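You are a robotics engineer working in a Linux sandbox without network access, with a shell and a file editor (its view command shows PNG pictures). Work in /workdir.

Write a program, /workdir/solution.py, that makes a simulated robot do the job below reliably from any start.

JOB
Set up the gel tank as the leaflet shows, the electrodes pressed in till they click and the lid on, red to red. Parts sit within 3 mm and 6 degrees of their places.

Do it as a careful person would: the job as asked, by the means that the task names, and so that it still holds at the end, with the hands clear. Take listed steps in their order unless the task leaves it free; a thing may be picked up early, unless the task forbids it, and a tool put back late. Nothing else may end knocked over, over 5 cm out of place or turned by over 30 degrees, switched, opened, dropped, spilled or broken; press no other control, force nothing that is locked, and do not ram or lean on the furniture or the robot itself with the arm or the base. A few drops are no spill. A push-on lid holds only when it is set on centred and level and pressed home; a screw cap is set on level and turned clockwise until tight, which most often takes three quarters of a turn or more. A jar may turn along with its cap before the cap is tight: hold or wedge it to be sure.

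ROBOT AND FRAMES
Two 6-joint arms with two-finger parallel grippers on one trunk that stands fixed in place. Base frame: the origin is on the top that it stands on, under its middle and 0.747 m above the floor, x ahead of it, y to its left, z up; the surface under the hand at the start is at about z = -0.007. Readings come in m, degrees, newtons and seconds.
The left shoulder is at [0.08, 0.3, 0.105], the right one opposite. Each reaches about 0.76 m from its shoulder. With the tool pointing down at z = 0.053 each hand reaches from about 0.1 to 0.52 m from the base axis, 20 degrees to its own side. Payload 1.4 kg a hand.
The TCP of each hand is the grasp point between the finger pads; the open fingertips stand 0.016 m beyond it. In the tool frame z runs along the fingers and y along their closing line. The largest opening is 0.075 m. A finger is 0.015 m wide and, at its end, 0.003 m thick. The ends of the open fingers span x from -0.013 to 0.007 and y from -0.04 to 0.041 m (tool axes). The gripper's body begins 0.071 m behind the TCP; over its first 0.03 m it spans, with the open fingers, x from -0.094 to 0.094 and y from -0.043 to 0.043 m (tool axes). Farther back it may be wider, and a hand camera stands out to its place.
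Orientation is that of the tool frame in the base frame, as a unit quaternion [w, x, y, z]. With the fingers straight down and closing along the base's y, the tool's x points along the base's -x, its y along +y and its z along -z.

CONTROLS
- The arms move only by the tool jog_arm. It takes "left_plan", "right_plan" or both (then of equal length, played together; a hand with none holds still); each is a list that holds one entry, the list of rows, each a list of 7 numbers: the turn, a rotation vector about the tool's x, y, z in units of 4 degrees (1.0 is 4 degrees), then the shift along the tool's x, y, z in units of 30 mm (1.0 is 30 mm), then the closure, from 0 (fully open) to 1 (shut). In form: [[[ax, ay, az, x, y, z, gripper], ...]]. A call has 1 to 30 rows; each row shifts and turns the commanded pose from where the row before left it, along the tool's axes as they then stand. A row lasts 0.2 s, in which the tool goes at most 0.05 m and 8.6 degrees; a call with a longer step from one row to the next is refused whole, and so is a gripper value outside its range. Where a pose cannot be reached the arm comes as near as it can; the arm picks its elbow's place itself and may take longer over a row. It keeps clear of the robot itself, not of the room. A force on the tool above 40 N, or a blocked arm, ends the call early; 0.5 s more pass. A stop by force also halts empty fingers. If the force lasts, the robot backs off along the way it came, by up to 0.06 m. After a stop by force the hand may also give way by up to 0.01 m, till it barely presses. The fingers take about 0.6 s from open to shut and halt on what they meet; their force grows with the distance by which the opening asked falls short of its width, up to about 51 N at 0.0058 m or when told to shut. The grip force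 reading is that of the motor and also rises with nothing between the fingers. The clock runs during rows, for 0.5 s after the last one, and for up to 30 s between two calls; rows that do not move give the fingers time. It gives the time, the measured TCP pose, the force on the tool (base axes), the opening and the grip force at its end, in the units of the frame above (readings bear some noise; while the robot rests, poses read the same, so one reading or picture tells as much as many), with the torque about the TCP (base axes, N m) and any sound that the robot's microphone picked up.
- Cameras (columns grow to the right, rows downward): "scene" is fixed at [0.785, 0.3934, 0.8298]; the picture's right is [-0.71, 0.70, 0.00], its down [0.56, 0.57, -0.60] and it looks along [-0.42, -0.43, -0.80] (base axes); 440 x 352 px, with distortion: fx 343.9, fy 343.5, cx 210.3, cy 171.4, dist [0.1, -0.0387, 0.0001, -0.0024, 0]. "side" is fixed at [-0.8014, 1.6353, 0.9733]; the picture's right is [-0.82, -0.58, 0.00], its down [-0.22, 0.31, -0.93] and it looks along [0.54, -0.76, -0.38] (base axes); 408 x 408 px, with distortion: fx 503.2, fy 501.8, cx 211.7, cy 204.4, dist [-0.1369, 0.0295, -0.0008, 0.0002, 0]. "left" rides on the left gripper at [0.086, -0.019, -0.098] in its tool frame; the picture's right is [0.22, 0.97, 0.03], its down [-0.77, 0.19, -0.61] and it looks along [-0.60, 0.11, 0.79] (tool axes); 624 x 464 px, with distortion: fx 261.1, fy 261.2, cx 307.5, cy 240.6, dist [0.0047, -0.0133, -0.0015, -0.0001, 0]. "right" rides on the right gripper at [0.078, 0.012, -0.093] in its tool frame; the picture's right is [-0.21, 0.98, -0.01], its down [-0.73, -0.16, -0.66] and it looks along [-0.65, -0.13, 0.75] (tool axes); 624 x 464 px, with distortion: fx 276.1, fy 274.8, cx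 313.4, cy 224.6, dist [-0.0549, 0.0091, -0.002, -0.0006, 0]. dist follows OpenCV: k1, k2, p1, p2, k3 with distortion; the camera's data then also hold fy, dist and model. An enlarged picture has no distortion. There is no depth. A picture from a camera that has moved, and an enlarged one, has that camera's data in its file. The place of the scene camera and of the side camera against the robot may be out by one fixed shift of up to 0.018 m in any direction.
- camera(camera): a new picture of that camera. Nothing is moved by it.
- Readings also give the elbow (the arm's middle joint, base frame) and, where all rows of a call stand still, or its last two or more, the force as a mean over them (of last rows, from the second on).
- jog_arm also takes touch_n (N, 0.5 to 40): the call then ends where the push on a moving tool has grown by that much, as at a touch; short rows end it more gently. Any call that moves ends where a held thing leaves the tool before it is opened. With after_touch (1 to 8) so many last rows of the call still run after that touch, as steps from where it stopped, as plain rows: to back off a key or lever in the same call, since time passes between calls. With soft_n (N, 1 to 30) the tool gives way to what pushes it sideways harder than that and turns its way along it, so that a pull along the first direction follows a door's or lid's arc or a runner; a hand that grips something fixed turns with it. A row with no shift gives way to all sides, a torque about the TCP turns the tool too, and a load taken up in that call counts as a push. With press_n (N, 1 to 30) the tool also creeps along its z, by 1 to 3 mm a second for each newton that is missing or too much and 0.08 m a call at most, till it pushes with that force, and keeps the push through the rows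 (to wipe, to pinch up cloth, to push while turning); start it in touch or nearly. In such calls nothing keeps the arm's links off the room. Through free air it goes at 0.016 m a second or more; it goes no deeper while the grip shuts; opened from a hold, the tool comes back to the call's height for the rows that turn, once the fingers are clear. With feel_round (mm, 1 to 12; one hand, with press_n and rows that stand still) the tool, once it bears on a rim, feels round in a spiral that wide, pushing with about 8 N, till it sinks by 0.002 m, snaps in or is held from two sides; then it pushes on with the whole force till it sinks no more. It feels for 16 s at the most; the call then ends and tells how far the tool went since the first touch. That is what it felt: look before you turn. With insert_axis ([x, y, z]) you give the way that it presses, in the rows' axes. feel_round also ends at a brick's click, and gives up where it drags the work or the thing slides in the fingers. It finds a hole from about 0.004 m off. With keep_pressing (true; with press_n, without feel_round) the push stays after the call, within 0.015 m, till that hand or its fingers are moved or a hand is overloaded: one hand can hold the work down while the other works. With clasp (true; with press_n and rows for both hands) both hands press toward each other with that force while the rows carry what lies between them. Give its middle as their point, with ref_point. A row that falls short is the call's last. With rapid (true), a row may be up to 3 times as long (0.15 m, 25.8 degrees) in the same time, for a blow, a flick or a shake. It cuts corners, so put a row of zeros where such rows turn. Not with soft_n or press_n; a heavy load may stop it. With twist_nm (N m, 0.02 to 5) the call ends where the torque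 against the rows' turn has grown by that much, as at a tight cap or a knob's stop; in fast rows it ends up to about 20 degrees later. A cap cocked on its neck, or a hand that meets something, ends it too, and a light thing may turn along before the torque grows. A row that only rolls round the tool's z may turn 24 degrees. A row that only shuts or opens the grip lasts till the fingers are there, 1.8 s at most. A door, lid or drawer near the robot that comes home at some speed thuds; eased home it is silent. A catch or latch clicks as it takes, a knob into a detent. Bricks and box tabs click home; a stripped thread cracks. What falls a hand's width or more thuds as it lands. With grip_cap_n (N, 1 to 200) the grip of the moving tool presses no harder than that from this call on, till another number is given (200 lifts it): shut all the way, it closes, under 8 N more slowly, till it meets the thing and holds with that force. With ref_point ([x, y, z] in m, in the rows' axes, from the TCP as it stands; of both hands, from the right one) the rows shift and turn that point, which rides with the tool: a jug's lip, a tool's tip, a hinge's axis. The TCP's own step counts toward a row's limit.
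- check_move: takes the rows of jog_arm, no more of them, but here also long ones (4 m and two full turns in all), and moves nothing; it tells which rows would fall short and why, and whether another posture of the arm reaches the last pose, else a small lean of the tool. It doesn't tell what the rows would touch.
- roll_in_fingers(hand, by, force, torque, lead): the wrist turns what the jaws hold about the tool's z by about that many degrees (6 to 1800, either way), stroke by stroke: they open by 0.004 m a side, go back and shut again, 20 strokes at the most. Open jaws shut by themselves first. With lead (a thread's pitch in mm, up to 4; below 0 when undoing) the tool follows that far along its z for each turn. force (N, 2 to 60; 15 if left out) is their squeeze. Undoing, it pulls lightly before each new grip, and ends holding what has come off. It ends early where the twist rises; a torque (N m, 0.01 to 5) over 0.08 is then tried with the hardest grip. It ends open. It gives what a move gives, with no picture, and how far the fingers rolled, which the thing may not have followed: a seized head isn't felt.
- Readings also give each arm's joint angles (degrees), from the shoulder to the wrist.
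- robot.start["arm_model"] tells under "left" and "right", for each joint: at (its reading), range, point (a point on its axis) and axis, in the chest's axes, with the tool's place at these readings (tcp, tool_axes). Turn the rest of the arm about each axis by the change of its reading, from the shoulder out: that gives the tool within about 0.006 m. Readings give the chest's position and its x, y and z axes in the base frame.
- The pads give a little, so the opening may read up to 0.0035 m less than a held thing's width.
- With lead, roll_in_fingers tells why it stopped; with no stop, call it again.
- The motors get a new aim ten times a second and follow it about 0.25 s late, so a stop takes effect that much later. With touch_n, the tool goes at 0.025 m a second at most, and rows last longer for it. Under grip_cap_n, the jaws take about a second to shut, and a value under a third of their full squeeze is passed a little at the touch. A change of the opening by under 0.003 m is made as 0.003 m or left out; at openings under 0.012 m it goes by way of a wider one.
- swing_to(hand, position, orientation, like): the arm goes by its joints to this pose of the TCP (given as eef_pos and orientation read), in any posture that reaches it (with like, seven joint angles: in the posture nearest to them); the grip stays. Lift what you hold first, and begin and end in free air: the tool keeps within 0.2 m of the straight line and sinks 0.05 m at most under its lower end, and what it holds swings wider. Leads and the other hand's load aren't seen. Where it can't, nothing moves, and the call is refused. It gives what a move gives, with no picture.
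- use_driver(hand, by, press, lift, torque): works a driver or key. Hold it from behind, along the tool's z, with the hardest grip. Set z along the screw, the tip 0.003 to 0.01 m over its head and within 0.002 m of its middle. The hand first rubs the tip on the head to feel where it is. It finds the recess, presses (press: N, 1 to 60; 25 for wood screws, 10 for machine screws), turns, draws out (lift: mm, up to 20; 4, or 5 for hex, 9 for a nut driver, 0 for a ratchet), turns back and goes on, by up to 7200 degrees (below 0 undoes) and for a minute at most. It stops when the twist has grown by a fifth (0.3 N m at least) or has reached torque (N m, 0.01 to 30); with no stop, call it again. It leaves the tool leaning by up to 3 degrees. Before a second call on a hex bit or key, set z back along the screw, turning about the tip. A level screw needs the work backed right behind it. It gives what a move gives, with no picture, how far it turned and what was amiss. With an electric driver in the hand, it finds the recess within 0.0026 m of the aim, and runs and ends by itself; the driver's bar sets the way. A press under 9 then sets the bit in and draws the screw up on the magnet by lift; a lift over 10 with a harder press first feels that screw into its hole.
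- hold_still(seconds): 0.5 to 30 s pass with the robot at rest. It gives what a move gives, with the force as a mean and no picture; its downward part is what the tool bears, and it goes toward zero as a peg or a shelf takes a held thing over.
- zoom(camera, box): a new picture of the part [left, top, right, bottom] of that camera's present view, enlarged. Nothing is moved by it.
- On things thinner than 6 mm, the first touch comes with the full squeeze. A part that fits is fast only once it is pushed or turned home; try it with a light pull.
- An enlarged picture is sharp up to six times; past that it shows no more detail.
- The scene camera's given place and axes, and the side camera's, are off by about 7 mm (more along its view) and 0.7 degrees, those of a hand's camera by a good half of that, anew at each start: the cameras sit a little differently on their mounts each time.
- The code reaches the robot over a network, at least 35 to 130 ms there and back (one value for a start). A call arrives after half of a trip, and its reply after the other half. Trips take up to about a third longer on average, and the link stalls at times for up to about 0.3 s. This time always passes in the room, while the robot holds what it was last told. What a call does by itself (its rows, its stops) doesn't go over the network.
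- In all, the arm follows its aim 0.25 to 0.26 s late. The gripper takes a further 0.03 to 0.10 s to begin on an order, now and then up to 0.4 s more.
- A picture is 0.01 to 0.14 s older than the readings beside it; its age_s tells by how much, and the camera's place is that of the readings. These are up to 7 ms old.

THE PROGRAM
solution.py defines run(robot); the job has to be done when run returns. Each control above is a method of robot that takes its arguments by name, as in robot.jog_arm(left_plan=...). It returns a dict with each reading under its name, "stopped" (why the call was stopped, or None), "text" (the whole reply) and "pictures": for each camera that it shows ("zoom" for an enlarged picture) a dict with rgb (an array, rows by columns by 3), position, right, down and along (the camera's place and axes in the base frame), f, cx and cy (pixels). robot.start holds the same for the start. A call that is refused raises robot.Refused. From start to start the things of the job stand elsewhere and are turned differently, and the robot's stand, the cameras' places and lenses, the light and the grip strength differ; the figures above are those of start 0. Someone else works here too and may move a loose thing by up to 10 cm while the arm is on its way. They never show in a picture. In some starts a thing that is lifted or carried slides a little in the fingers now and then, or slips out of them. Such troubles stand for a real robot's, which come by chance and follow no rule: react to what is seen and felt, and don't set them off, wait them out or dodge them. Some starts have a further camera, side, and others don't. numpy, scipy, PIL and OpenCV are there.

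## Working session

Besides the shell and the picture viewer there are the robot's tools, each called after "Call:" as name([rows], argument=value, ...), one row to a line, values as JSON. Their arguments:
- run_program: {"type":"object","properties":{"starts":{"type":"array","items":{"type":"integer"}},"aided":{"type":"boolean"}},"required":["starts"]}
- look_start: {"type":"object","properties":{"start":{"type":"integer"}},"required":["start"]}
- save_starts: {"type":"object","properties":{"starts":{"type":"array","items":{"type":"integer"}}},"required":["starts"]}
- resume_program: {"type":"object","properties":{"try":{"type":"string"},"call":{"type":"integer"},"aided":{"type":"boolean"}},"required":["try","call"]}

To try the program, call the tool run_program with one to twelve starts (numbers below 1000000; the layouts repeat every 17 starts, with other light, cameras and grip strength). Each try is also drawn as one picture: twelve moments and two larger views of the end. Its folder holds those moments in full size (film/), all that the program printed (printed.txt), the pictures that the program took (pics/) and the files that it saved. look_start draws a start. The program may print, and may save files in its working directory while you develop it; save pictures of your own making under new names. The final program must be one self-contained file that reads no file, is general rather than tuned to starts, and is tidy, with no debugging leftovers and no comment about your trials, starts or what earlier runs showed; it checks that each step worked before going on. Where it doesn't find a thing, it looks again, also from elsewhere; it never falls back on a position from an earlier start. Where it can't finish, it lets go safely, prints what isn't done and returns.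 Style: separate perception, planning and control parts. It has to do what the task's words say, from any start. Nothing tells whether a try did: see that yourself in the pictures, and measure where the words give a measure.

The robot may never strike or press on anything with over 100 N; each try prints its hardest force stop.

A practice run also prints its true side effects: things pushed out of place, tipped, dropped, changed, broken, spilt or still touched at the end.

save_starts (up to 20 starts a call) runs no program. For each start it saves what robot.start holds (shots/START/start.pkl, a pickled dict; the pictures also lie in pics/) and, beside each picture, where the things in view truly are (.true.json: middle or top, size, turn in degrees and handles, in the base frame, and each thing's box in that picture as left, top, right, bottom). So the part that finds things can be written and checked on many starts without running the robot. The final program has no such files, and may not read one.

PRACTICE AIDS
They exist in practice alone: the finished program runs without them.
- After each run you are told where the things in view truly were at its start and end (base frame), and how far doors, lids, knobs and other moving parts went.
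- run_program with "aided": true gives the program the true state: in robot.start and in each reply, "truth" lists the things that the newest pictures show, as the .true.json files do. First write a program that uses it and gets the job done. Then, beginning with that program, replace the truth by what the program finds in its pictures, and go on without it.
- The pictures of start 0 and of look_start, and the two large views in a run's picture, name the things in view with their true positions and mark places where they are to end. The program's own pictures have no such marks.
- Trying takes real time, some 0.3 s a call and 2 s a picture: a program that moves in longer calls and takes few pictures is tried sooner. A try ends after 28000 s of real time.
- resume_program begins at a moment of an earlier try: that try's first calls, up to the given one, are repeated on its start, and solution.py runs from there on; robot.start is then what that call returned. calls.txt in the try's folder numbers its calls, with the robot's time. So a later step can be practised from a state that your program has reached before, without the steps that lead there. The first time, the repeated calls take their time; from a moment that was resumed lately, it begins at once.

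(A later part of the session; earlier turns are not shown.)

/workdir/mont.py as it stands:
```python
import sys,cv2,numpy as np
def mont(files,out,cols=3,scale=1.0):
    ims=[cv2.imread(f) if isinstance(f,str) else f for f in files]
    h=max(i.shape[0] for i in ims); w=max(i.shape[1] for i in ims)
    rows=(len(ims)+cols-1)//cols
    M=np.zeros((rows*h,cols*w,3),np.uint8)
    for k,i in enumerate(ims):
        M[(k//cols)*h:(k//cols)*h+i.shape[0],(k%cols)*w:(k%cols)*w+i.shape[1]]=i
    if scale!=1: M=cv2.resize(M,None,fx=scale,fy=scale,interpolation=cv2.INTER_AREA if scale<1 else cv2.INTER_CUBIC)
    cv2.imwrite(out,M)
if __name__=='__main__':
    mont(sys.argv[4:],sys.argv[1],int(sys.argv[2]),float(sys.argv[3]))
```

```bash
cd /workdir && cat src/g_control.py
```

```text
# ==================================================================================================
# Control
# ==================================================================================================

class Arm:
    """Moves one arm to true poses. The command is led beyond the joints' friction in the way that
    each has to turn; whatever else keeps the joints off their command is learnt as a bias."""

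    FRICTION = np.radians([.22, .22, .28, .2, .25, .25])
    STIFFNESS = np.array([80, 80, 80, 10, 10, 10])
    WIDEST = 75 * MM

    def __init__(self, robot, hand):
        self.robot, self.hand = robot, hand
        self.aim = hand.joints
        self.lead, self.bias = np.zeros(6), np.zeros(6)
        self.opening = self.WIDEST
        self.reply = robot.start
        self.clicked = False

    def _rows(self, aims):
        closure = np.clip(1 - self.opening / self.WIDEST, 0, 1)
        rows, at = [], self.hand.chain.forward(self.aim)
        for aim in aims:
            for tool in straight_line(at, self.hand.chain.forward(aim), 45 * MM, 8 * DEG):
                step, at = between(at, tool), tool
                rows.append([*step[3:] / (4 * DEG), *step[:3] / (30 * MM), closure])
        return np.array(rows).tolist()

    def _send(self, rows):
        self.reply = self.robot.jog_arm(**{f"{self.hand.side}_plan": [rows]})
        self.hand.take_reading(self.reply)
        self.clicked |= any(sound in str(self.reply.get("heard")) for sound in ("snap", "click"))
        if self.reply["stopped"]:
            self.aim = self.hand.joints
            raise Setback(self.reply["stopped"])

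    def _play(self, aims):
        """Commands these joint angles in turn."""
        rows, self.aim = self._rows(aims), aims[-1]
        for first in range(0, len(rows), 30):
            self._send(rows[first:first + 30])

    def follow(self, poses, touching=False):
        aims, at = [], self.hand.joints
        for joints in map(self.hand.joints_for, poses):
            self.lead = np.clip(self.lead + 3 * (joints - at), -self.FRICTION, self.FRICTION)
            aims.append(joints + self.lead + self.bias)
            at = joints
        self._play(aims + aims[-1:])
        lag = self.aim - self.hand.joints
        self.lead = np.clip(lag - self.bias, -self.FRICTION, self.FRICTION)
        if not touching:
            self.bias = np.clip(lag - self.lead, -3 * DEG, 3 * DEG)
            self.aim = self.hand.joints + self.lead + self.bias

    def glide(self, goal, step=12 * MM, touching=False):
        self.follow(straight_line(self.hand.tool(), goal, step), touching)

    def lower(self, goal):
        """Goes down gently, and tells by how much something kept the tool above the goal."""
        self.glide(goal, 4 * MM, touching=True)
        return self.hand.tool()[2, 3] - goal[2, 3]

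    def lift(self, height):
        self.glide(raised(self.hand.tool(), height), 8 * MM)

    def is_at(self, goal, tolerance):
        """Whether the tool is within the tolerance sideways, and nearly so in height and angle."""
        error = between(goal, self.hand.tool())
        sideways = goal[:3, :3] @ (error[:3] + np.cross(error[3:], 30 * MM * Z))
        return norm(sideways * [1, 1, .35]) < tolerance and norm(error[3:]) * 70 * MM < tolerance

    def settle(self, goal, tolerance=.6 * MM):
        for _ in range(6):
            if self.is_at(goal, tolerance):
                break
            self.glide(goal)
            tolerance *= 1.1

    def set_opening(self, opening):
        self.opening = opening
        self._play([self.aim] * 3)

    def wriggle(self, way):
        """Briskly rolls the shut fingers to and fro, spreads them, and rolls back."""
        strokes = ((way, 1), (-way, 1), (-way, 1), (0, 0), (way, 0))
        self._send([[0, 0, 5 * roll, 0, 0, 0, closure] for roll, closure in strokes for _ in range(5)])

    def relax(self):
        """Stops pushing on whatever the tool touches."""
        self.lead = np.zeros(6)
        self._play(list(np.linspace(self.aim, self.hand.joints + self.bias, 4)[1:]))

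    def press(self, point, force):
        """Pushes straight down at a point of the load, by commanding each joint as far beyond
        where it is as its share of that force takes."""
        hand = self.hand
        held = apply(inv(hand.tool()), point)
        levers = np.array([apply(hand.tool(hand.joints + 1e-6 * joint), held)[2] - point[2] for joint in np.eye(6)])
        aim = hand.joints + self.bias - force * levers * 1e6 / self.STIFFNESS
        aim = np.clip(aim, hand.chain.low + DEG, hand.chain.high - DEG)
        self._play([*np.linspace(self.aim, aim, 6)[1:], aim])


class Watch:
    """Moves the hands about and looks through their cameras."""

    def __init__(self, robot):
        self.robot = robot
        self.world = World(robot.start)
        self.planner = Planner(self.world)
        self.arms = {hand: Arm(robot, hand) for hand in self.world.hands.values()}
        self.parked = set()
        self.picture = None

    def rise(self):
        """Takes the hands straight up from where they start, once no cloth hangs on their fingers."""
        for hand, arm in self.arms.items():
            arm.glide(within_reach(hand, raised(hand.tool(), 30 * MM)))
            for way in BOTH * 5:
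                if not hand.seems_snagged(self.photograph(hand)):
                    break
                arm.wriggle(-way)
            arm.glide(within_reach(hand, raised(hand.tool(), PARKING_HEIGHT - hand.tool()[2, 3])))

    def park(self, hand):
        if hand not in self.parked:
            self.arms[hand].follow(self.planner.way(hand, self.planner.parking(hand)))
            self.parked.add(hand)

    def travel(self, hand, goal):
        for other in self.arms:
            if other is not hand:
                self.park(other)
        self.parked.discard(hand)
        self.arms[hand].follow(self.planner.way(hand, goal))

    def photograph(self, hand):
        self.picture = Picture(self.robot.camera(camera=hand.side)["pictures"][hand.side])
        return self.picture

    def enlarge(self, hand, middle, share):
        """A new picture of that share of the last picture's width and height, about a pixel."""
        half = share * self.picture.size / 2
        middle = np.clip(middle, half, self.picture.size - half)
        box = np.r_[middle - half, middle + half].astype(int).tolist()
        return Picture(self.robot.zoom(camera=hand.side, box=box)["pictures"]["zoom"], self.picture.white)

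    def look(self, hand):
        """Takes a picture, follows the known things in it, and seeks those not yet seen twice."""
        world = self.world
        seen = world.follow(hand, self.photograph(hand))
        for thing in sorted(world.loose(), key=lambda thing: thing.sightings):
            if thing.sightings < 2 and thing not in seen:
                before = world.state(thing)
                if world.detect(hand, self.picture, thing) and self.look_closely(hand, thing):
                    seen.add(thing)
                else:
                    world.restore(thing, before)
        return seen

    def look_closely(self, hand, *things):
        """Enlarges the part of the last picture that shows these things; returns those it finds."""
        world, whole = self.world, self.picture
        boxes = np.concatenate([world.box(hand, whole, thing) for thing in things])
        low, high = np.clip([boxes.min(0) - 10, boxes.max(0) + 10], 0, whole.size)
        picture = self.enlarge(hand, (low + high) / 2, max(.25, *(high - low) / whole.size))
        return {thing for thing in things if thing.sightings and world.track(hand, picture, thing)}

    def inspect(self, hand, *things):
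        """Looks at things in a whole picture and in an enlarged one; returns all that either shows."""
        return self.look(hand) | self.look_closely(hand, *things)

    def search(self, things, most=None):
        """Looks from one place after another till each of the things has been seen twice."""
        world, first = self.world, things[0]
        near = world.place(first)[:3, 3] if first.sightings else world.last_seen.get(first)
        for hand, tool in itertools.islice(self.planner.lookouts(near), most):
            if all(thing.sightings > 1 for thing in things):
                break
            if world.load(hand) is world.things["lid"]:
                continue
            if not world.load(hand):
                self.arms[hand].opening = Arm.WIDEST
            self.travel(hand, self.planner.aloft(hand, tool))
            self.look(hand)

    def find(self, thing):
        self.search([thing])
        if thing.sightings < 2:
            raise Defeat(f"the {thing.name} is nowhere to be seen")

    def confirm(self, hand, thing, millimetres, degrees):
        """Makes sure that a thing on the table is still about where it was."""
        world = self.world
        before = world.place(thing)
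        world.doubt(thing, millimetres, degrees)
        seen = self.look(hand)
        if not (self.look_closely(hand, thing) or thing in seen and not thing.misses):
            world.forget(thing)
            raise Setback(f"the {thing.name} isn't where it was")
        if norm(world.corners(thing) - world.corners(thing, before), axis=1).max() > 20 * MM:
            raise Setback(f"the {thing.name} has moved")

    def read_leaflet(self):
        """The order of the combs in the leaflet's largest drawing of them."""
        for hand, tool in self.planner.reading_poses():
            self.travel(hand, tool)
            size = self.photograph(hand).size
            tiles = [self.enlarge(hand, size * (across, .3), .5) for across in (.25, .5, .75)]
            drawings = [drawing for tile in tiles for drawing in drawn_combs(self.world, hand, tile)]
            if drawings:
                return max(drawings)[1]
        raise Defeat("the leaflet can't be read")


class Assembly(Watch):
    """Carries out the steps, looking before and after each move that matters."""

    TRIES = 8
    # Where to aim next (millimetres along and across the tank) while a part lands on an edge.
    NUDGES = [(0, 0), (1.5, 0), (-1.5, 0), (0, 1.5), (0, -1.5)]

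    def __init__(self, robot):
        super().__init__(robot)
        self.tab = None

    def present_grip(self, thing):
        return Grip(thing.holder, inv(self.world.belief[thing]), self.tab)

    def check_hold(self, thing):
        """Makes sure that the fingers are as far apart as the part's tab is thick."""
        if thing.holder.opening < self.tab.thickness * MM / 3:
            self.world.forget(thing)
            raise Setback("the fingers are empty")

    def find_in_hand(self, thing):
        """Looks how a part lies in the fingers, allowing more and more for its having slid."""
        hand, closing = thing.holder, self.tab.closing
        self.check_hold(thing)
        for slide in (1.5, 6):
            self.world.belief.loosen(thing, spread(slide * (1.1 - closing), slide * (.1 + 1.5 * closing)))
            if thing in self.inspect(hand, thing):
                return
        raise Setback("it can't be made out in the fingers")

    def take(self, thing, grip, attempt):
        world, planner, hand, arm = self.world, self.planner, grip.hand, self.arms[grip.hand]

        def above(height):
            return raised(world.place(thing), height * MM) @ grip.tool
        arm.opening = grip.opening
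        self.travel(hand, planner.beside(hand, above(0), attempt))
        self.confirm(hand, thing, 4, 4)
        arm.glide(planner.aloft(hand, above(0)))
        arm.settle(above(28), 1.5 * MM)
        self.confirm(hand, thing, .5, .5)
        if planner.fit_opening(grip, thing) < -MM:
            raise Setback("there is no room for the fingers")
        arm.opening = grip.opening
        arm.settle(above(grip.tab.depth + 3))
        if arm.lower(above(0)) > 7 * MM:
            raise Setback("the fingers landed on something")
        arm.settle(above(0), MM)
        planner.vacated.setdefault(thing, world.corners(thing))
        arm.set_opening(0)
        if abs(hand.opening + MM - grip.tab.thickness * MM * world.scale) > 2 * MM + .06 * hand.opening:
            arm.set_opening(grip.opening)
            world.forget(thing)
            raise Setback("the fingers missed it")
        self.tab = grip.tab
        world.clamp(thing, hand, grip.tab)
        arm.lift(30 * MM)
        self.find_in_hand(thing)

    def release(self, arm):
        arm.relax()
        arm.set_opening(arm.hand.opening + 9 * MM)

    def put_down(self, thing, place):
        world, hand, arm = self.world, thing.holder, self.arms[thing.holder]

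        def above(height):
            return raised(place, height * MM) @ inv(world.belief[thing])
        self.travel(hand, above(25))
        self.find_in_hand(thing)
        arm.settle(above(10), 1.5 * MM)
        for height in (-4, -8, -12):
            if arm.lower(above(height)) > 3 * MM:
                break
        self.release(arm)
        world.hand_over(thing, None, spread(2, 2))
        arm.lift(30 * MM)

    def line_up(self, step, above):
        """Brings a held part to rest just over its seat, guided by the hand's camera."""
        hand, arm = step.thing.holder, self.arms[step.thing.holder]
        arm.settle(above(step.entry + 5), 1.2 * MM)
        for _ in range(3):
            if step.thing not in self.inspect(hand, step.thing, self.world.tank):
                self.find_in_hand(step.thing)
            if arm.is_at(above(step.entry + 4), .7 * MM):
                break
            arm.settle(above(step.entry + 4))

    def goes_home(self, step, seat, above):
        """Lowers a part into its seat, presses it if it needs that, and tells whether it is home."""
        thing, arm = step.thing, self.arms[step.thing.holder]
        arm.clicked = False
        if step.entry > 15 and arm.lower(above(step.entry - 10)) > 4.5 * MM:
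            return False
        arm.lower(above(-3))
        self.check_hold(thing)
        if self.world.place(thing)[2, 3] - seat[2, 3] > step.slack * MM:
            return False
        for force in step.pushes:
            if not arm.clicked:
                arm.press(self.world.place(thing)[:3, 3], force)
        return arm.clicked or not step.clicks

    def seat(self, step):
        world, planner, thing = self.world, self.planner, step.thing
        hand, arm = thing.holder, self.arms[thing.holder]
        _, turned = planner.best_seat(step, self.present_grip(thing), 0)

        def above(height, nudge=(0, 0)):
            return planner.seat(step, turned) @ shift(np.r_[nudge, height] * MM) @ inv(world.belief[thing])
        self.travel(hand, planner.aloft(hand, shift(step.standoff * MM * X) @ above(step.entry)))
        world.doubt(world.tank, 3, 1.5)
        self.find_in_hand(thing)
        self.confirm(hand, world.tank, .5, .3)
        arm.glide(planner.aloft(hand, above(step.entry)))
        for nudge in self.NUDGES:
            self.line_up(step, partial(above, nudge=nudge))
            home = self.goes_home(step, planner.seat(step, turned), partial(above, nudge=nudge))
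            world.doubt(world.tank, 1, .5)
            if home:
                break
            arm.relax()
            arm.lift((above(step.entry + 5) - hand.tool())[2, 3])
            self.find_in_hand(thing)
        else:
            raise Setback("it doesn't go into its seat")
        self.release(arm)
        world.leave_in_tank(thing, step.seat)
        arm.lift(35 * MM)
        self.check_seated(hand, thing)
        world.join(thing, step.seat)

    def check_seated(self, hand, thing):
        """Makes sure, from above or else from either side, that a part has stayed in its seat."""
        views = [self.planner.beside(hand, hand.tool(), attempt) for attempt in range(2)]
        while thing not in self.inspect(hand, thing):
            if not views:
                self.world.forget(thing)
                raise Setback("it didn't stay in its seat")
            thing.misses = 0
            self.travel(hand, views.pop())

    def complete(self, step):
        """Brings a part to its seat, by way of the table where one grip won't do."""
        thing, planner = step.thing, self.planner
        for attempt in range(self.TRIES):
            try:
                self.find(self.world.tank)
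                if not thing.holder:
                    self.find(thing)
                    grip = planner.next_grip(step)
                    if grip is None:
                        self.world.forget(thing)
                        raise Setback("no arm can take it to its seat from where it seems to be")
                    self.take(thing, grip, attempt)
                grip = self.present_grip(thing)
                if np.isfinite(planner.best_seat(step, grip, 0)[0]):
                    self.seat(step)
                else:
                    self.put_down(thing, planner.stopover(step, grip))
            except Setback as setback:
                print(f"Trouble with the {thing.name}: {setback}.")
                self.recover(thing)
            if thing.seated:
                return
        raise Defeat(f"the {thing.name} could not be seated")

    def recover(self, thing):
        """After a setback, finds out whether the part is still in the fingers."""
        if thing.holder:
            with suppress(Setback):
                self.arms[thing.holder].relax()
                self.check_hold(thing)

    def withdraw(self, step):
        """Sets down what a hand still holds, and takes both hands clear."""
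        for _, hand in itertools.product(range(2), self.arms):
            with suppress(Setback, self.robot.Refused):
                if self.world.load(hand):
                    self.put_down(step.thing, self.planner.stopover(step, self.present_grip(step.thing)))
                self.park(hand)

    def run(self):
        things, step = self.world.things, None
        try:
            self.rise()
            self.search(list(things.values()), most=12)
            for step in assembly_steps(things, self.read_leaflet()):
                self.complete(step)
        except (Defeat, Setback, self.robot.Refused) as reason:
            missing = [thing.name for thing in self.world.loose() if thing.tabs]
            print(f"Not done, because {reason}. Not in place: {', '.join(missing)}.")
        self.withdraw(step)


def run(robot):
    Assembly(robot).run()
```

```bash
cd /workdir && cat build.sh tr.sh dev/trace.py dev/logger.py dev/sub.py dev/replay.py tmp/p3.py; ls; ls runs* | tail -30
```

```text
#!/bin/sh
# ./build.sh [final]
cd /workdir; cat src/*.py > solution.py
[ "$1" = final ] || cat dev/trace.py dev/logger.py >> solution.py
python3 -m py_compile solution.py
#!/bin/sh
# tr.sh run [from to] : short trace
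f=$(ls -d runs/$1*/ | head -1)trace.txt
if [ -z "$2" ]; then grep -E "TAKE|HOME|BLOCKED|PUT|LEAFLET|!|press|forget" $f | cut -c1-150
else awk -v a=$2 -v b=$3 '$1>=a && $1<=b' $f | grep -vE "${4:-xxxx}" | cut -c1-${5:-190}; fi


# ---- development trace ----
_TF=open('trace.txt','w')
def _p(*a): print(len(_L.log)-1,*a,file=_TF,flush=True)
_U=np.array([1e3]*3+[57.3]*3)
def _wrap(cls,name,after=None,before=None):
    f=getattr(cls,name,None)
    if f is None: return
    def g(*a,**k):
        if before: before(*a,**k)
        try: r=f(*a,**k)
        except Exception as e:
            _p('  !',name,repr(e)); raise
        if after: after(r,*a,**k)
        return r
    setattr(cls,name,g)
_Q=[]; _SNAP={}
def _conv(r,s,*a):
    th=[x for x in a if isinstance(x,Thing)][0]; fit=[x for x in a if isinstance(x,Fit)]
    if fit: _Q.append((th.name,fit[0].quality,fit[0].extent))
_wrap(World,'convincing',_conv)
_E={}
def _inn(s,h,th,fit,*a,**k): _E[th.name]=(fit.pull-between(fit.place,s.seen_from(h,th)))*_U
_wrap(World,'take_in',before=_inn)
def _looked(tag):
    def f(r,s,hand,*a,**k):
        best={}
        for n,q,e in _Q: best[n]=max(best.get(n,(0,0)),(q,e))
        _Q.clear(); ok={t.name for t in r}; W=getattr(s,'world',s)
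        _p('  ',tag,hand.side[0],' '.join(f"{n[:5].strip()}{'+' if n in ok else '-'}{q:.2f}/{e:.0f}"+(f"({norm(_E[n][:3]):.1f},{norm(_E[n][3:]):.1f})" if n in _E else '') for n,(q,e) in best.items())); _E.clear()
        _SNAP[len(_L.log)-1]=dict(side=hand.side,things={t.name:W.seen_from(hand,t) for t in W.known()},places={t.name:W.place(t) for t in W.known()},mount=W.belief[hand.mount],opening=hand.opening,scale=W.scale,tool=hand.tool(),joints=hand.joints,ok=ok,tank=W.tank.shape.drawing)
    return f
_wrap(World,'follow',_looked('look')); _wrap(Watch,'look_closely',_looked('zoom'))
def _extra(s): return {k:v for k,v in s.reply.items() if not k.startswith(('left','right','chest','stops so','stopped in')) and k not in('t','text','pictures','truth') and v}
def _followed(r,s,poses,*a,**k):
    e=np.kron(np.eye(2),poses[-1][:3,:3])@between(poses[-1],s.hand.tool())*_U
    _p('  move',s.hand.side[0],len(poses),(poses[-1][:3,3]*1e3).round(0),'err',e.round(1),'f',s.reply[s.hand.side+'_wrist_force'],k or '',_extra(s) or '')
_wrap(Arm,'follow',_followed)
_wrap(Arm,'press',lambda r,s,*a,**k:_p('  press',a[1:],k,(s.hand.tool()[:3,3]*1e3).round(1),'f',s.reply[s.hand.side+'_wrist_force'],_extra(s)))
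_wrap(Arm,'set_opening',lambda r,s,*a,**k:_p('  grip',s.hand.opening,s.reply[s.hand.side+'_grip_force'],(s.hand.tool()[:3,3]*1e3).round(1),'f',s.reply[s.hand.side+'_wrist_force'],_extra(s) or ''))
_wrap(Assembly,'take',before=lambda s,th,g,*a,**k:_p('TAKE',th.name,g.hand.side,'lean %.0f'%np.degrees(np.arcsin(g.tool[2,0])),'open %.0f'%(g.opening*1e3),(s.world.place(th)[:3,3]*1e3).round(0)),
      after=lambda r,s,th,g,*a,**k:th.holder is g.hand and _p('  in hand',(between(inv(g.tool),s.world.belief[th])*_U).round(1)))
def _seated(r,s,step,*a,**k):
    _p('HOME' if r else 'BLOCKED',step.thing.name,min((between(s.planner.seat(step,t),s.world.place(step.thing))*_U for t in (0,1)),key=lambda e:abs(e[5])).round(1),'scale %.3f'%s.world.scale)
_wrap(Assembly,'goes_home',_seated)
_wrap(Assembly,'put_down',before=lambda s,th,pl,*a:_p('PUT',th.name,(pl[:3,3]*1e3).round(0),round(bearing(pl[:3,0])/DEG)))
_wrap(Watch,'read_leaflet',lambda r,s:_p('LEAFLET',r))
_wrap(World,'forget',before=lambda s,th:th.sightings and _p('  forget',th.name,th.sightings,(s.place(th)[:3,3]*1e3).round(0)))
_wrap(World,'detect',lambda r,s,h,p,th:r and _p('  found',th.name,(s.place(th)[:3,3]*1e3).round(0),round(bearing(s.place(th)[:3,0])/DEG),'up %.2f'%s.place(th)[2,2]))


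# ---- development harness ----
import pickle as _pickle, time as _time, traceback as _tb
np.set_printoptions(suppress=True, linewidth=200)
def _lean(r):
    r={k:v for k,v in r.items() if k!='text'}
    if 'pictures' in r: r['pictures']={n:{k:v for k,v in p.items() if k!='rgb'} for n,p in r['pictures'].items()}
    return r
class _Logged:
    def __init__(s, robot): s._r=robot; s.start=robot.start; s.Refused=robot.Refused; s.log=[('start',{},_lean(robot.start))]
    def __getattr__(s, name):
        f=getattr(s._r,name)
        def call(**kw):
            if len(s.log)>1100: raise RuntimeError('too many calls')
            r=f(**kw); s.log.append((name,kw,_lean(r))); return r
        return call
_run=run
def run(robot):
    global _L
    _L=_Logged(robot); t=_time.process_time()
    try: _run(_L)
    except Exception: print(_tb.format_exc()[-1500:])
    finally:
        _pickle.dump(_L.log,open('log.pkl','wb')); _pickle.dump(_SNAP,open('snap.pkl','wb'))
        print('calls',len(_L.log),'cpu %.0f'%(_time.process_time()-t))
def sub(path,*pairs):
    s=open(path).read()
    for a,b in zip(pairs[::2],pairs[1::2]):
        assert s.count(a)==1,(s.count(a),a)
        s=s.replace(a,b)
    open(path,'w').write(s)
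# replay.py RUN upto [-q]: run perception on logged pictures
exec(open('dev/off.py').read())
def replay(run,upto,verbose=True):
    L=load(run); W=World(L[0][2]); TT=truths([l[2] for l in L[:40]]); bad=0; good=0
    def st(h): return f"s{W.scale:.3f}±{W.belief.deviation('scale')[0]:.3f} t{W.table*1e3:.1f}±{W.belief.deviation('table')[0]*1e3:.1f} dq{np.degrees(W.belief[h.offsets]).round(1)}±{np.degrees(W.belief.deviation(h.offsets))[3:].round(1)} m{(between(h.read_mount,W.belief[h.mount])*1e3)[:3].round(1)}"
    if verbose: print('true scale %.3f'%(TT['lid'][0]['size'][0]/.22), st(W.hands['right']))
    for i,(n,k,r) in enumerate(L[:upto]):
        if n=='jog_arm': W.hands[list(k)[0][:-5]].take_reading(r)
        if n=='camera' and str(i) not in os.environ.get('SKIP','').split():
            h=W.hands[k['camera']]; P=Picture(r['pictures'][h.side]); exp={t for t in W.known() if W.exposure(h,P,t)>.7 and norm(W.seen_from(h,t)[:3,3])<.36}; seen=W.follow(h,P); bad+=len(exp-seen); good+=len(seen)
            if verbose: print(i,h.side,'seen',[t.name[:5] for t in seen],'missed',[t.name[:5] for t in exp-seen],st(h))
            Zs=[Picture(l[2]['pictures']['zoom'],P.white) for l in itertools.takewhile(lambda l:l[0]=='zoom',L[i+1:])]
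            for t in sorted(W.loose(),key=lambda t:t.sightings):
                if t.sightings<2 and t not in seen and W.detect(h,P,t):
                    zs=[z for z in Zs if W.exposure(h,z,t)>.5]; ok=zs and W.track(h,max(zs,key=lambda z:z.focal[0]*W.exposure(h,z,t)**3),t)
                    if verbose: print('    found',t.name,ok,error(W,t,TT).round(0),st(h))
    print(run,'seen',good,'missed',bad,'scale %.3f/%.3f'%(W.scale,TT['lid'][0]['size'][0]/.22),' '.join(f"{th.name[:3]}{th.sightings}:"+','.join('%.0f'%v for v in error(W,th,TT)) for th in W.known()))
    return W
if __name__=='__main__':
    for r in sorted(glob.glob('runs/'+sys.argv[1])):
        up=int(sys.argv[2]) or min([int(l.split()[0]) for l in open(r+'/trace.txt') if ' 230.]' in l]+[60])
        replay(r[5:],up,'-q' not in sys.argv)
import sys,io,contextlib
src=open('dev/replay.py').read().split("if __name__")[0]; exec(src)
for run in ('019_start43','019_start49','013_start34'):
    up=min([int(l.split()[0]) for l in open(f'runs/{run}/trace.txt') if ' 230.]' in l])
    with contextlib.redirect_stdout(io.StringIO()): W=replay(run,up,False)
    P=Planner(W); st=assembly_steps(W.things,list(TEETH))[0]; th=st.thing
    print(run,{s:(np.degrees(W.belief[h.offsets]).round(1),np.degrees(W.belief.deviation(h.offsets))[3].round(1)) for s,h in W.hands.items()},np.degrees(W.hands['left'].chain.low).round(),np.degrees(W.hands['left'].chain.high).round())
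    rows=[]
    for g in P.grips(th):
        m=[np.degrees(g.hand.margin(raised(p,h)@g.tool)) for p,hs in((W.place(th),(0,.03)),(P.seat(st),(0,.045)),(P.seat(st,True),(0,.045))) for h in hs]
        rows.append((min(m[0],m[1],max(min(m[2:4]),min(m[4:]))),g.hand.side,round(np.degrees(np.arcsin(g.tool[2,0]))),np.round(m),np.degrees(g.hand.joints_for(raised(W.place(th),.03)@g.tool)).round(),round(g.cost+float(P.strain(g,W.place(th)))+P.best_seat(st,g)[0],1)))
    for r in sorted(rows,key=lambda r:-r[0])[:5]: print('  ',*r[1:])
__pycache__
build.sh
dev
mont.py
pics
runs
shots
solution.py
src
start0
tmp
tr.sh
013_start38
013_start39
013_start45
013_start46
014_start12
014_start29
014_start46
015_start29
015_start46
015_start63
015_start80
015_start97
016_start29
016_start46
016_start97
017_start10
017_start29
017_start46
017_start97
018_start114
018_start29
019_start40
019_start41
019_start42
019_start43
019_start44
019_start47
019_start48
019_start49
019_start50
```

```bash
cd /workdir && export OMP_NUM_THREADS=1 && ./tr.sh 019_start43 | head -12; python3 tmp/p3.py
```

```text
39 LEAFLET ['blue', 'green', 'orange']
39 TAKE red electrode right lean 0 open 23 [245.  50.  -0.]
60 PUT red electrode [ 325. -288.   -0.] -85
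68 TAKE red electrode right lean 0 open 23 [ 328. -289.    2.]
101   press (14,) {} [ 278.5 -238.5   61.1] f [-2.0, -1.3, 12.7] {'heard': 'snap'}
101 HOME red electrode [-1.1  0.4  1.  -0.7 -0.1 -0.2] scale 0.943
106 TAKE black electrode left lean 0 open 23 [244.  87.   2.]
138   press (14,) {} [262.7 -68.7  61.9] f [-0.9, 1.6, 11.0] {'heard': 'snap'}
138 HOME black electrode [-0.1 -3.2 -0.4 -0.5  0.6 -0.1] scale 0.942
143 TAKE tray right lean 0 open 17 [ 496. -214.   -4.]
182 HOME tray [ 0.1  0.4  1.1 -0.1  0.2 -0. ] scale 0.942
187 TAKE first gate right lean -6 open 20 [ 427. -438.    0.]
019_start43 {'left': (array([ 0.3,  0.1,  0.1,  4.6,  0.1, -0.7]), np.float64(0.7)), 'right': (array([-0. , -0.2,  0.1,  0.6, -1. ,  0.8]), np.float64(0.7))} [-148.  -88.    2.  -88.    2. -118.] [173. 118. 175.  88. 178. 118.]
   right -30 [ 34.  31.  30.  39. -55. -55.] [ 70.  18.  95.  52. 117.  58.] inf
   right -24 [ 31.  29.  35.  34. -54. -54.] [ 67.  21.  90.  56. 111.  57.] 103.4
   right -18 [ 29.  25.  40.  30. -53. -53.] [ 65.  24.  85.  61. 106.  55.] 58.3
   right -12 [ 27.  21.  36.  25. -52. -52.] [ 62.  27.  80.  66. 100.  54.] 23.0
   right -6 [ 22.  16.  31.  20. -50. -50.] [60. 31. 75. 70. 95. 52.] 10.0
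019_start49 {'left': (array([ 0.2, -0. ,  0. ,  1.6,  0.2, -2.5]), np.float64(0.8)), 'right': (array([ 0.1,  0.1,  0. ,  1. , -0.6,  1.5]), np.float64(0.7))} [-148.  -88.    2.  -88.    2. -118.] [173. 118. 175.  88. 178. 118.]
   right -30 [ 17.  13.  39.  39. -40. -40.] [ 69.  41.  60.  63. 116.  57.] inf
   right -24 [ 13.   9.  44.  34. -37. -37.] [ 67.  45.  51.  70. 111.  56.] inf
   left 30 [  5.   5.  16.  11. -23. -27.] [  63.  -16.  139.   45.  117. -109.] 86.8
   right -18 [  9.   4.  40.  30. -35. -35.] [ 65.  51.  40.  78. 105.  55.] 56.7
   left 18 [ 13.   7. -18. -22.  12.   3.] [25. 22. 94. 78. 80. 34.] 34.2
013_start34 {'left': (array([ 0.4, -0.2, -0.1, -0.5,  2.4, -0.8]), np.float64(0.8)), 'right': (array([ 0. ,  0.3, -0.5, -6.5, -0.6, -2.1]), np.float64(0.7))} [-148.  -88.    2.  -88.    2. -118.] [173. 118. 175.  88. 178. 118.]
   right -30 [ 20.  17. -46. -46.  47.  40.] [ 66.  37.  67.  66. 116.  57.] inf
   right -24 [ 16.  13. -44. -44.  44.  34.] [ 64.  41.  59.  73. 110.  56.] inf
   right -18 [ 12.   7. -42. -42.  38.  27.] [ 62.  47.  49.  81. 105.  55.] 62.2
   left 30 [  7.   7. -22. -27.  13.   8.] [  65.  -12.  136.   47.  116. -109.] 106.0
   left 24 [  4.   4. -20. -24.  11.   5.] [  61.  -11.  132.   50.  109. -112.] 44.0
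```

```bash
cd /workdir && cat dev/off.py dev/view.py; ./tr.sh 019_start43 40 85 | cut -c1-200
```

```text
import os,sys,glob,pickle,time,json; sys.path[:0]=['dev','.']
for f in sorted(glob.glob('src/*.py')): exec(compile(open(f).read(),f,'exec'))
np.set_printoptions(suppress=True,linewidth=200)
from mont import mont
def load(run):
    L=pickle.load(open(f'runs/{run}/log.pkl','rb'))
    files=sorted([f for f in glob.glob(f'runs/{run}/pics/*.png') if '/000_' not in f],key=lambda f:int(f.split('/')[-1].split('_')[0]))
    n=sum(len(r.get('pictures',{})) for _,_,r in L[1:]); files=iter(files[-n:])
    for i,(_,_,r) in enumerate(L):
        for name,p in list(r.get('pictures',{}).items()):
            r['pictures'][name]=q=Lazy({k:v for k,v in p.items() if k!='rgb'}); q['file']=next(files) if i else f'runs/{run}/pics/000_{name}.png'
    return L
class Lazy(dict):
    def __missing__(s,k):
        if k!='rgb': raise KeyError(k)
        return cv2.imread(s['file'])[...,::-1].copy()
NAMES={'gel tank':'tank','gel tray':'tray','gel tank lid':'lid','casting gate':'gate','red electrode':'red electrode','black electrode':'black electrode',**{f'{c} gel comb':f'{c} comb' for c in('blue','green','orange')}}
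def truths(replies):
    out={}
    for r in replies:
        new={}
        for t in r.get('truth') or []:
            if t['name'] in NAMES: new.setdefault(NAMES[t['name']],[]).append(t)
        for k,v in new.items():
            if len(v)>=len(out.get(k,[])): out[k]=v
    return out
def error(W,th,TT):
    T=W.place(th); c=apply(T,(th.shape.high*Z)/2*W.scale); ts=TT.get('gate' if 'gate' in th.name else th.name)
    if not ts: return np.full(4,np.nan)
    t=min(ts,key=lambda t:norm(c-t['centre'])); m=180 if th.reversible else 360
    return np.r_[(c-t['centre'])*1e3,(np.degrees(bearing(T[:3,0]))-t['yaw']+m/2)%m-m/2]
def overlay(W,hand,P,z=1,things=None):
    im=cv2.resize(P.rgb[...,::-1],None,fx=z,fy=z,interpolation=cv2.INTER_CUBIC)
    tool=inv(W.belief[hand.mount])
    for o in [Outline(P,th.shape,W.seen_from(hand,th),W.screens(hand,P,th)) for th in things or W.known()]+[Outline(P,hand.fingers(),tool,[])]:
        for u,a in zip(o.pixels,o.along):
            p=(u+.5)*z-.5; cv2.line(im,tuple(((p-a*1.)*16).astype(int)),tuple(((p+a*1.)*16).astype(int)),(255,0,255),1,cv2.LINE_AA,4)
    return im
def crop_fit(P,shape,T,others=(),size=460,label=''):
    o=Outline(P,shape,T,others); o.search(3); s,_=o.matcher(.8)(np.zeros(len(o.weight)))
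    lo=np.maximum(o.pixels.min(0)-6,0).astype(int); hi=np.minimum(o.pixels.max(0)+6,P.size).astype(int); z=size/(hi-lo).max()
    im=cv2.resize(P.rgb[lo[1]:hi[1],lo[0]:hi[0],::-1],None,fx=z,fy=z,interpolation=cv2.INTER_CUBIC)
    for u,a,v,w in zip(o.pixels,o.along,s,o.weight):
        p=(u-lo+.5)*z-.5; a=a*(.5+3*w); cv2.line(im,tuple(((p-a)*16).astype(int)),tuple(((p+a)*16).astype(int)),(0,255,255) if v>.3 else (255,0,255),1,cv2.LINE_AA,4)
    cv2.putText(im,label+' %.2f/%d'%(s@o.weight/o.weight.sum(),o.weight.sum()),(3,15),0,.5,(0,0,255),2)
    return im
# view.py run cols scale idx... (o suffix = overlay)
exec(open('dev/off.py').read())
run=glob.glob(f'runs/{sys.argv[1]}')[0][5:]; L=load(run); S=pickle.load(open(f'runs/{run}/snap.pkl','rb')); K=make_kit(); ims=[]
for a in sys.argv[4:]:
    i=int(a.rstrip('o')); d=list(L[i][2]['pictures'].values())[0]; P=Picture(d); im=P.rgb[...,::-1].copy()
    if a.endswith('o') and i in S:
        s=S[i]; K['tank'].shape=Shape(s.get('tank',K['tank'].shape.drawing)); tool=inv(s['mount']); tool[:3,3]/=s['scale']
        for n,T in s['things'].items():
            o=Outline(P,K[n].shape,T,[(finger_shape(round(s['opening']/MM),round(s['scale'],2)),tool)]+[(K[m].shape,U) for m,U in s['things'].items() if m!=n])
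            for u,v in zip(o.pixels,o.along): cv2.line(im,tuple(((u-v)*16).astype(int)),tuple(((u+v)*16).astype(int)),(0,255,255) if n in s['ok'] else (255,0,255),1,cv2.LINE_AA,4)
    cv2.putText(im,a,(5,25),0,.8,(0,0,255),2); ims.append(im)
mont(ims,'tmp/m.png',int(sys.argv[2]),float(sys.argv[3]))
40   move l 6 [280. 300. 250.] err [-0.5  2.4  1.7 -0.1 -0.6  0.2] f [1.0, -0.9, 0.0]  
41   move r 18 [248.  10. 113.] err [-1.2 -1.5 -3.7 -0.1  0.3  0. ] f [-1.4, -2.0, 0.6]  
42    look r tank+0.57/214(1.1,0.8) tray+0.55/120(1.6,0.6) lid+0.63/89(1.3,0.3) red e+0.68/108(1.5,0.3) black+0.68/98(1.3,0.3)
43    zoom r red e+0.69/142(1.1,0.3)
44   move r 4 [243.  48. 114.] err [-0.9 -0.1  2.5 -0.   0.1 -0.2] f [-2.2, -4.5, -2.9]  
45   move r 4 [243.  48.  80.] err [-0.7  0.4  0.7  0.4 -0.4  0.1] f [-2.3, -3.0, -1.5]  
46    look r tank+0.51/236(0.6,0.3) tray+0.56/93(1.4,0.5) lid+0.65/68(1.3,0.2) red e+0.63/123(0.4,0.5) black+0.69/104(0.9,0.3)
47    zoom r red e+0.71/146(0.8,0.3)
48   move r 1 [243.  48.  76.] err [ 0.3 -0.4 -3.3 -0.4  0.4 -0.1] f [-0.7, 0.1, -0.5]  
49   move r 1 [243.  48.  76.] err [-0.4  0.5 -4.4 -0.3  0.3  0.2] f [1.0, 1.0, -0.4]  
50   move r 1 [243.  48.  76.] err [ 2.   0.1 -0.4 -0.  -0.3 -0.1] f [-0.5, -0.1, -0.6]  
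51   move r 1 [243.  48.  76.] err [-0.6  0.6  1.1  0.1  0.1 -0.1] f [2.2, 2.9, -0.7]  
52   move r 1 [243.  48.  76.] err [ 1.  -1.2 -0.1  0.1  0.1 -0.1] f [1.3, 1.6, 1.4]  
53   move r 1 [243.  48.  76.] err [-0.  -1.8  1.3 -0.1 -0.2 -0.1] f [-0.6, -0.9, -0.5]  
54   move r 7 [243.  48.  53.] err [-0.8  1.3  1.7 -0.   0.2 -0.2] f [0.1, 1.1, 0.6]  
55   move r 1 [243.  48.  53.] err [ 1.4 -0.7  0.4 -0.2 -0.1 -0.2] f [0.0, 0.9, -0.1]  
56   move r 1 [243.  48.  53.] err [-0.4  0.1 -1.6  0.1  0.2  0.2] f [1.3, 1.5, 0.5]  
57   grip 0.0085 54.9 [242.3  48.4  50.5] f [1.0, 0.6, 0.2] 
58   move r 4 [242.  48.  81.] err [ 0.7  0.2 -1.5 -0.1  0.1 -0.1] f [0.4, -0.2, -1.2]  
59    look r tank+0.50/235(1.8,0.5) tray+0.57/90(1.6,0.5) lid+0.61/62(1.4,1.0) red e+0.67/80(1.4,0.7) black+0.70/104(0.7,0.2)
60    zoom r red e+0.71/89(0.8,0.3)
60   in hand [-0.1  0.3  3.8  0.4 -0.1 -0.4]
60 PUT red electrode [ 325. -288.   -0.] -85
61   move r 24 [ 323. -289.   71.] err [ 0.7 -0.2  3.3 -0.1 -0.4 -0. ] f [1.8, 1.0, 0.3]  
62    look r tank+0.52/267(1.4,0.5) tray+0.53/71(1.2,0.9) red e+0.65/81(0.5,0.6) blue+0.62/113(1.0,0.6) green+0.51/86(0.1,0.6) orang+0.51/113(0.9,0.2) first+0.70/64(0.3,0.4) secon+0.54/79(1.
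63    zoom r red e+0.70/88(0.4,0.3)
64   move r 2 [ 323. -289.   56.] err [ 0.3 -0.1  0.2 -0.1 -0.2 -0.3] f [0.8, 0.2, -0.3]  
65   move r 4 [ 323. -289.   42.] err [ 0.8 -0.2  5.7 -0.1 -0.1  0.1] f [2.5, -0.3, 7.8]  
67   grip 0.0175 0.1 [ 326.  -289.2   48.8] f [-0.5, 1.1, -0.5] 
68   move r 4 [ 326. -289.   79.] err [-0.5 -0.5 -1.4 -0.   0.4  0.1] f [-0.6, 0.3, -0.5]  
68 TAKE red electrode right lean 0 open 23 [ 328. -289.    2.]
69   move r 6 [ 329. -329.  114.] err [ 1.8 -1.5 -0.7 -0.2 -0.5 -0. ] f [-0.7, 1.6, 0.2]  
70    look r tank+0.63/214(0.7,0.7) tray+0.52/151(1.7,0.3) red e+0.68/104(3.4,1.0) blue+0.49/87(0.5,0.4) green+0.56/71(7.8,3.3) orang+0.40/62(0.7,0.2) first+0.70/73(0.5,0.5) secon+0.48/63(0.
71    zoom r red e+0.68/141(0.9,0.2)
72   move r 4 [ 324. -289.  114.] err [ 0.5  1.3 -0.1  0.3  0.1  0. ] f [-0.4, 0.2, 0.7]  
73   move r 3 [ 324. -289.   79.] err [ 1.  -0.5  0.4 -0.1 -0.1 -0.1] f [-0.1, 0.4, -0.2]  
74    look r tank+0.61/265(1.2,0.5) tray+0.50/65(1.8,0.9) red e+0.66/122(0.6,0.3) blue+0.61/111(0.9,0.5) green+0.49/84(0.2,0.3) orang+0.49/110(0.8,0.2) first+0.71/67(0.2,0.2) secon+0.54/79(1
75    zoom r red e+0.70/145(0.3,0.2)
76   move r 1 [ 324. -289.   74.] err [-0.3  0.2 -0.1 -0.1  0.1  0.1] f [0.6, -0.3, 0.9]  
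77   move r 6 [ 324. -289.   51.] err [ 0.1 -1.1 -0.3  0.3 -0.  -0.1] f [0.7, 0.3, 1.9]  
78   grip 0.0085 54.9 [ 324.  -290.5   49.8] f [1.6, 0.0, 1.0] 
79   move r 4 [ 324. -290.   80.] err [ 0.8  0.7 -0.8 -0.1  0.2  0.1] f [0.6, 0.4, -1.8]  
80    look r tank+0.52/268(1.9,0.3) tray+0.54/78(1.2,0.4) red e+0.71/79(0.9,1.0) blue+0.66/106(0.8,0.4) green+0.48/84(0.3,0.5) orang+0.49/110(0.7,0.2) first+0.71/67(0.4,0.2) secon+0.54/79(1.
81    zoom r red e+0.64/90(0.9,0.4)
81   in hand [-0.4  0.2  2.1  0.5  0.4 -0.2]
82   move r 9 [ 277. -240.  146.] err [ 2.3  1.2  3.1  0.2 -0.5 -0.2] f [1.1, -0.5, 1.0]  
83    look r tank+0.57/184(1.6,0.2) tray+0.42/45(6.2,0.1) lid+0.67/42(3.4,0.3) red e+0.67/74(0.3,0.3) blue+0.49/83(1.9,0.3) green+0.44/67(1.1,0.3) orang+0.41/99(1.0,0.7) first+0.59/53(0.5,0.
84    zoom r red e+0.69/88(0.4,0.4)
85    look r tank+0.57/185(1.2,0.1) tray+0.43/44(3.7,0.6) lid+0.67/42(3.2,0.3) red e+0.65/74(0.2,0.2) blue+0.49/83(1.6,0.3) green+0.44/67(1.0,0.2) orang+0.42/99(0.7,0.7) first+0.59/53(0.4,0.
```

```bash
cd /workdir; grep -h "in hand" runs/019_*/trace.txt | awk '{print}' | head -70
```

```text
65   in hand [-0.5 -1.1  0.7  0.   0.5 -0.4]
98   in hand [-0.5  1.  -0.2 -0.1  0.5 -0.4]
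135   in hand [-0.5 -0.  -0.5  0.   0.1 -0.2]
57   in hand [-0.5 -1.4  0.8 -0.   0.4 -0.2]
94   in hand [-0.1  1.1  1.4  0.7  0.1  0.4]
135   in hand [-1.3 -0.1  0.3 -0.3  0.8 -0.2]
174   in hand [ 0.2  0.8  2.1  0.2  0.2 -0.1]
220   in hand [-0.1 -0.9 -1.6 -0.4  0.1 -0.2]
251   in hand [ 0.1  0.9  1.8  0.   0.1 -0.1]
288   in hand [ 0.1 -0.5  1.6  0.1  0.1 -0. ]
321   in hand [ 0.1  1.2  0.2  0.3  0.  -0. ]
365   in hand [ 1.1 -0.3  0.9 -0.2  0.1 -0. ]
391   in hand [ 0.2  0.4 -0.6  0.3 -0.   0. ]
60   in hand [-0.1  0.3  3.8  0.4 -0.1 -0.4]
81   in hand [-0.4  0.2  2.1  0.5  0.4 -0.2]
122   in hand [ 0.1  0.7  1.4 -0.5 -0.   0.4]
161   in hand [-1.2  0.3  0.7  0.2  0.  -0.3]
206   in hand [ 0.3 -0.8 -1.6 -0.1 -0.2 -0.1]
243   in hand [-0.2 -0.  -0.3 -0.4 -0.  -0.1]
278   in hand [ 0.  -0.   0.5  0.   0.1 -0.1]
312   in hand [ 0.   0.1 -0.9  0.  -0.1 -0.1]
351   in hand [ 0.  -0.2  1.1 -0.1  0.2 -0.1]
390   in hand [-0.2 -0.2  0.3 -0.  -0.2  0.1]
414   in hand [ 0.7  0.   0.1 -0.  -0.1 -0.4]
57   in hand [-0.2 -1.2  1.1  0.1  0.  -0.4]
95   in hand [-0.2 -1.  -0.1 -0.5  0.2 -0. ]
134   in hand [-1.3  0.1  1.   0.2  0.2 -0.4]
167   in hand [-0.3 -0.5  2.  -0.1 -0.  -0.4]
208   in hand [ 0.1  0.9  2.2  0.1  0.4 -0.4]
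255   in hand [ 0.1  1.2  1.2 -0.   0.1 -0. ]
297   in hand [ 0.2  1.1  3.5 -0.8  0.3  0. ]
335   in hand [ 0.3  1.9  3.8 -1.2  0.1 -0. ]
378   in hand [-0.1  0.1 -1.7  0.3 -0.2  0. ]
53   in hand [-0.2  1.1  1.1  0.2  0.1 -0.4]
92   in hand [ 0.6 -0.2  0.6 -0.3 -0.5  0.7]
132   in hand [-1.   0.1  0.2  0.1  0.1 -0.1]
172   in hand [ 0.3  0.2  1.2  1.8 -0.  -0. ]
206   in hand [ 0.3 -0.6  2.1  0.3 -0.2  0.1]
240   in hand [-0.1  1.   1.1  0.5  0.1 -0. ]
279   in hand [ 0.  -1.7  1.5 -0.2 -0.3 -0. ]
315   in hand [ 0.   1.6  0.8  0.   0.2 -0. ]
349   in hand [ 0.   0.  -1.5  0.1 -0.1  0.3]
373   in hand [-0.8  0.2  0.4  0.1  0.1 -0. ]
57   in hand [ 0.   0.1 -1.   0.1  0.1 -0.3]
96   in hand [-0.3  0.2  0.5 -0.1  0.3 -0.3]
134   in hand [-0.1  0.1 -0.3  0.1  0.2 -0.4]
172   in hand [ 0.3  0.2  1.9  1.7 -0.2 -0.2]
207   in hand [-0.2 -0.8  1.7 -0.4  0.  -0.1]
241   in hand [-0.1  0.   0.6  0.5  0.2 -0.1]
273   in hand [ 0.  -0.7  0.4 -0.4 -0.2 -0.1]
310   in hand [ 0.1 -0.2  2.  -0.1 -0.3 -0.1]
345   in hand [ 0.   0.1  0.7 -0.1  0.2 -0.1]
367   in hand [ 0.1  0.4  0.   0.4  0.1 -0.2]
62   in hand [ 0.2  0.   0.8  0.4 -0.3  0.2]
91   in hand [-0.   0.8  1.2  0.1  0.1 -0.1]
125   in hand [-0.2 -0.8  0.1  0.3  0.1  0.5]
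178   in hand [ 0.4 -0.1  1.2  0.  -0.5 -0.1]
214   in hand [-0.2 -0.6 -0.  -0.2 -0.1 -0. ]
254   in hand [0.2 0.1 1.2 0.3 0.2 0.1]
283   in hand [ 0.1  0.8  3.7 -0.4  0.1  0.1]
319   in hand [ 0.1 -0.3  3.  -0.8  0.2  0.2]
355   in hand [ 0.2  0.5  1.3 -0.8  0.1  0.2]
407   in hand [ 1.3  0.2  0.8  0.1 -0.1 -0.2]
66   in hand [-0.4 -0.5  0.6  0.2  0.3 -0.3]
101   in hand [ 0.  -0.4  0.8 -0.5 -0.2 -0.4]
139   in hand [-0.9  0.3 -0.1  0.2  0.1 -0.3]
176   in hand [ 0.2  0.3  0.7  0.3  0.1 -0.2]
209   in hand [-0.2 -0.2 -0.  -0.1 -0.1 -0.2]
248   in hand [ 0.2  0.9  0.6  0.4  0.2 -0.1]
282   in hand [ 0.1  0.7  2.  -0.2  0.2 -0.1]
```

```bash
cd /workdir && grep -hE "HOME|BLOCKED" runs/01[239]_*/trace.txt | sed 's/\[/ /; s/\]/ /' | awk '{n=($3=="tray"||$3=="lid")?$3:$4; k=($3=="tray"||$3=="lid")?4:5; print n, $(k), $(k+1), $(k+2)}' | python3 -c "
import sys,numpy as np,collections
d=collections.defaultdict(list)
for l in sys.stdin:
    a=l.split(); d[a[0]].append(list(map(float,a[1:])))
for k,v in d.items():
    v=np.array(v); print(k,len(v),'mean',v.mean(0).round(1),'sd',v.std(0).round(1),'z',np.percentile(v[:,2],[0,10,50,90,100]).round(1))
"; grep -c BLOCKED runs/01[239]_*/trace.txt | grep -v ":0"; ./tr.sh 019_start40 | head -40
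```

```text
electrode 32 mean [-0.1 -0.   0.8] sd [0.5 1.  0.9] z [-1.  -0.3  0.8  1.7  2.7]
tray 17 mean [0.3 0.  3.4] sd [1.1 0.8 6.8] z [ 0.   0.6  0.9  9.7 22.2]
gate 28 mean [0.1 0.1 2.5] sd [0.5 0.8 4.8] z [ 0.4  0.7  1.   3.7 27. ]
comb 40 mean [0.3 0.  3. ] sd [0.6 0.7 1.9] z [ 1.5  1.9  2.5  4.1 13.5]
lid 169 mean [ 0.9 -2.9 -3.8] sd [1.8 1.3 4. ] z [-7.2 -6.3 -5.5  4.5 12.1]
runs/012_start26/trace.txt:81
runs/012_start29/trace.txt:79
runs/013_start34/trace.txt:2
runs/019_start44/trace.txt:1
44 LEAFLET ['blue', 'green', 'orange']
44 TAKE red electrode right lean 0 open 24 [265.  30.   3.]
77   press (14,) {} [ 275.2 -259.    64.7] f [-1.6, -0.9, 11.9] {'heard': 'snap'}
77 HOME red electrode [-0.2 -0.2 -0.1 -0.4 -0.2  0. ] scale 0.970
82 TAKE black electrode right lean 0 open 24 [258.  77.   5.]
113   press (14,) {} [268.2 -81.7  66.4] f [0.3, -1.1, 11.3] {'heard': 'snap'}
113 HOME black electrode [ 0.2  0.  -0.2 -0.2 -0.3  0. ] scale 0.968
118 TAKE tray right lean -6 open 17 [ 517. -299.   -8.]
140   forget tank 10 [ 272. -170.    2.]
151   forget tank 2 [ 273. -170.    2.]
162   forget tank 2 [ 273. -170.    2.]
173   forget tank 2 [ 273. -170.    2.]
184   forget tank 2 [ 273. -170.    2.]
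195   forget tank 2 [ 273. -170.    2.]
206   forget tank 2 [ 273. -170.    2.]
217   forget tank 2 [ 273. -170.    2.]
218 PUT tray [ 348. -202.    2.] -13
222   ! follow Setback('stopped in row 5 (right hand): the force on the tool passed its limit at 42 N (the readings are from after the stop); the comm
222   ! put_down Setback('stopped in row 5 (right hand): the force on the tool passed its limit at 42 N (the readings are from after the stop); the co
222 PUT tray [ 348. -202.    2.] -43
226   ! follow Setback('stopped in row 2 (right hand): the force on the tool passed its limit at 46 N (the readings are from after the stop); the comm
226   ! put_down Setback('stopped in row 2 (right hand): the force on the tool passed its limit at 46 N (the readings are from after the stop); the co
```

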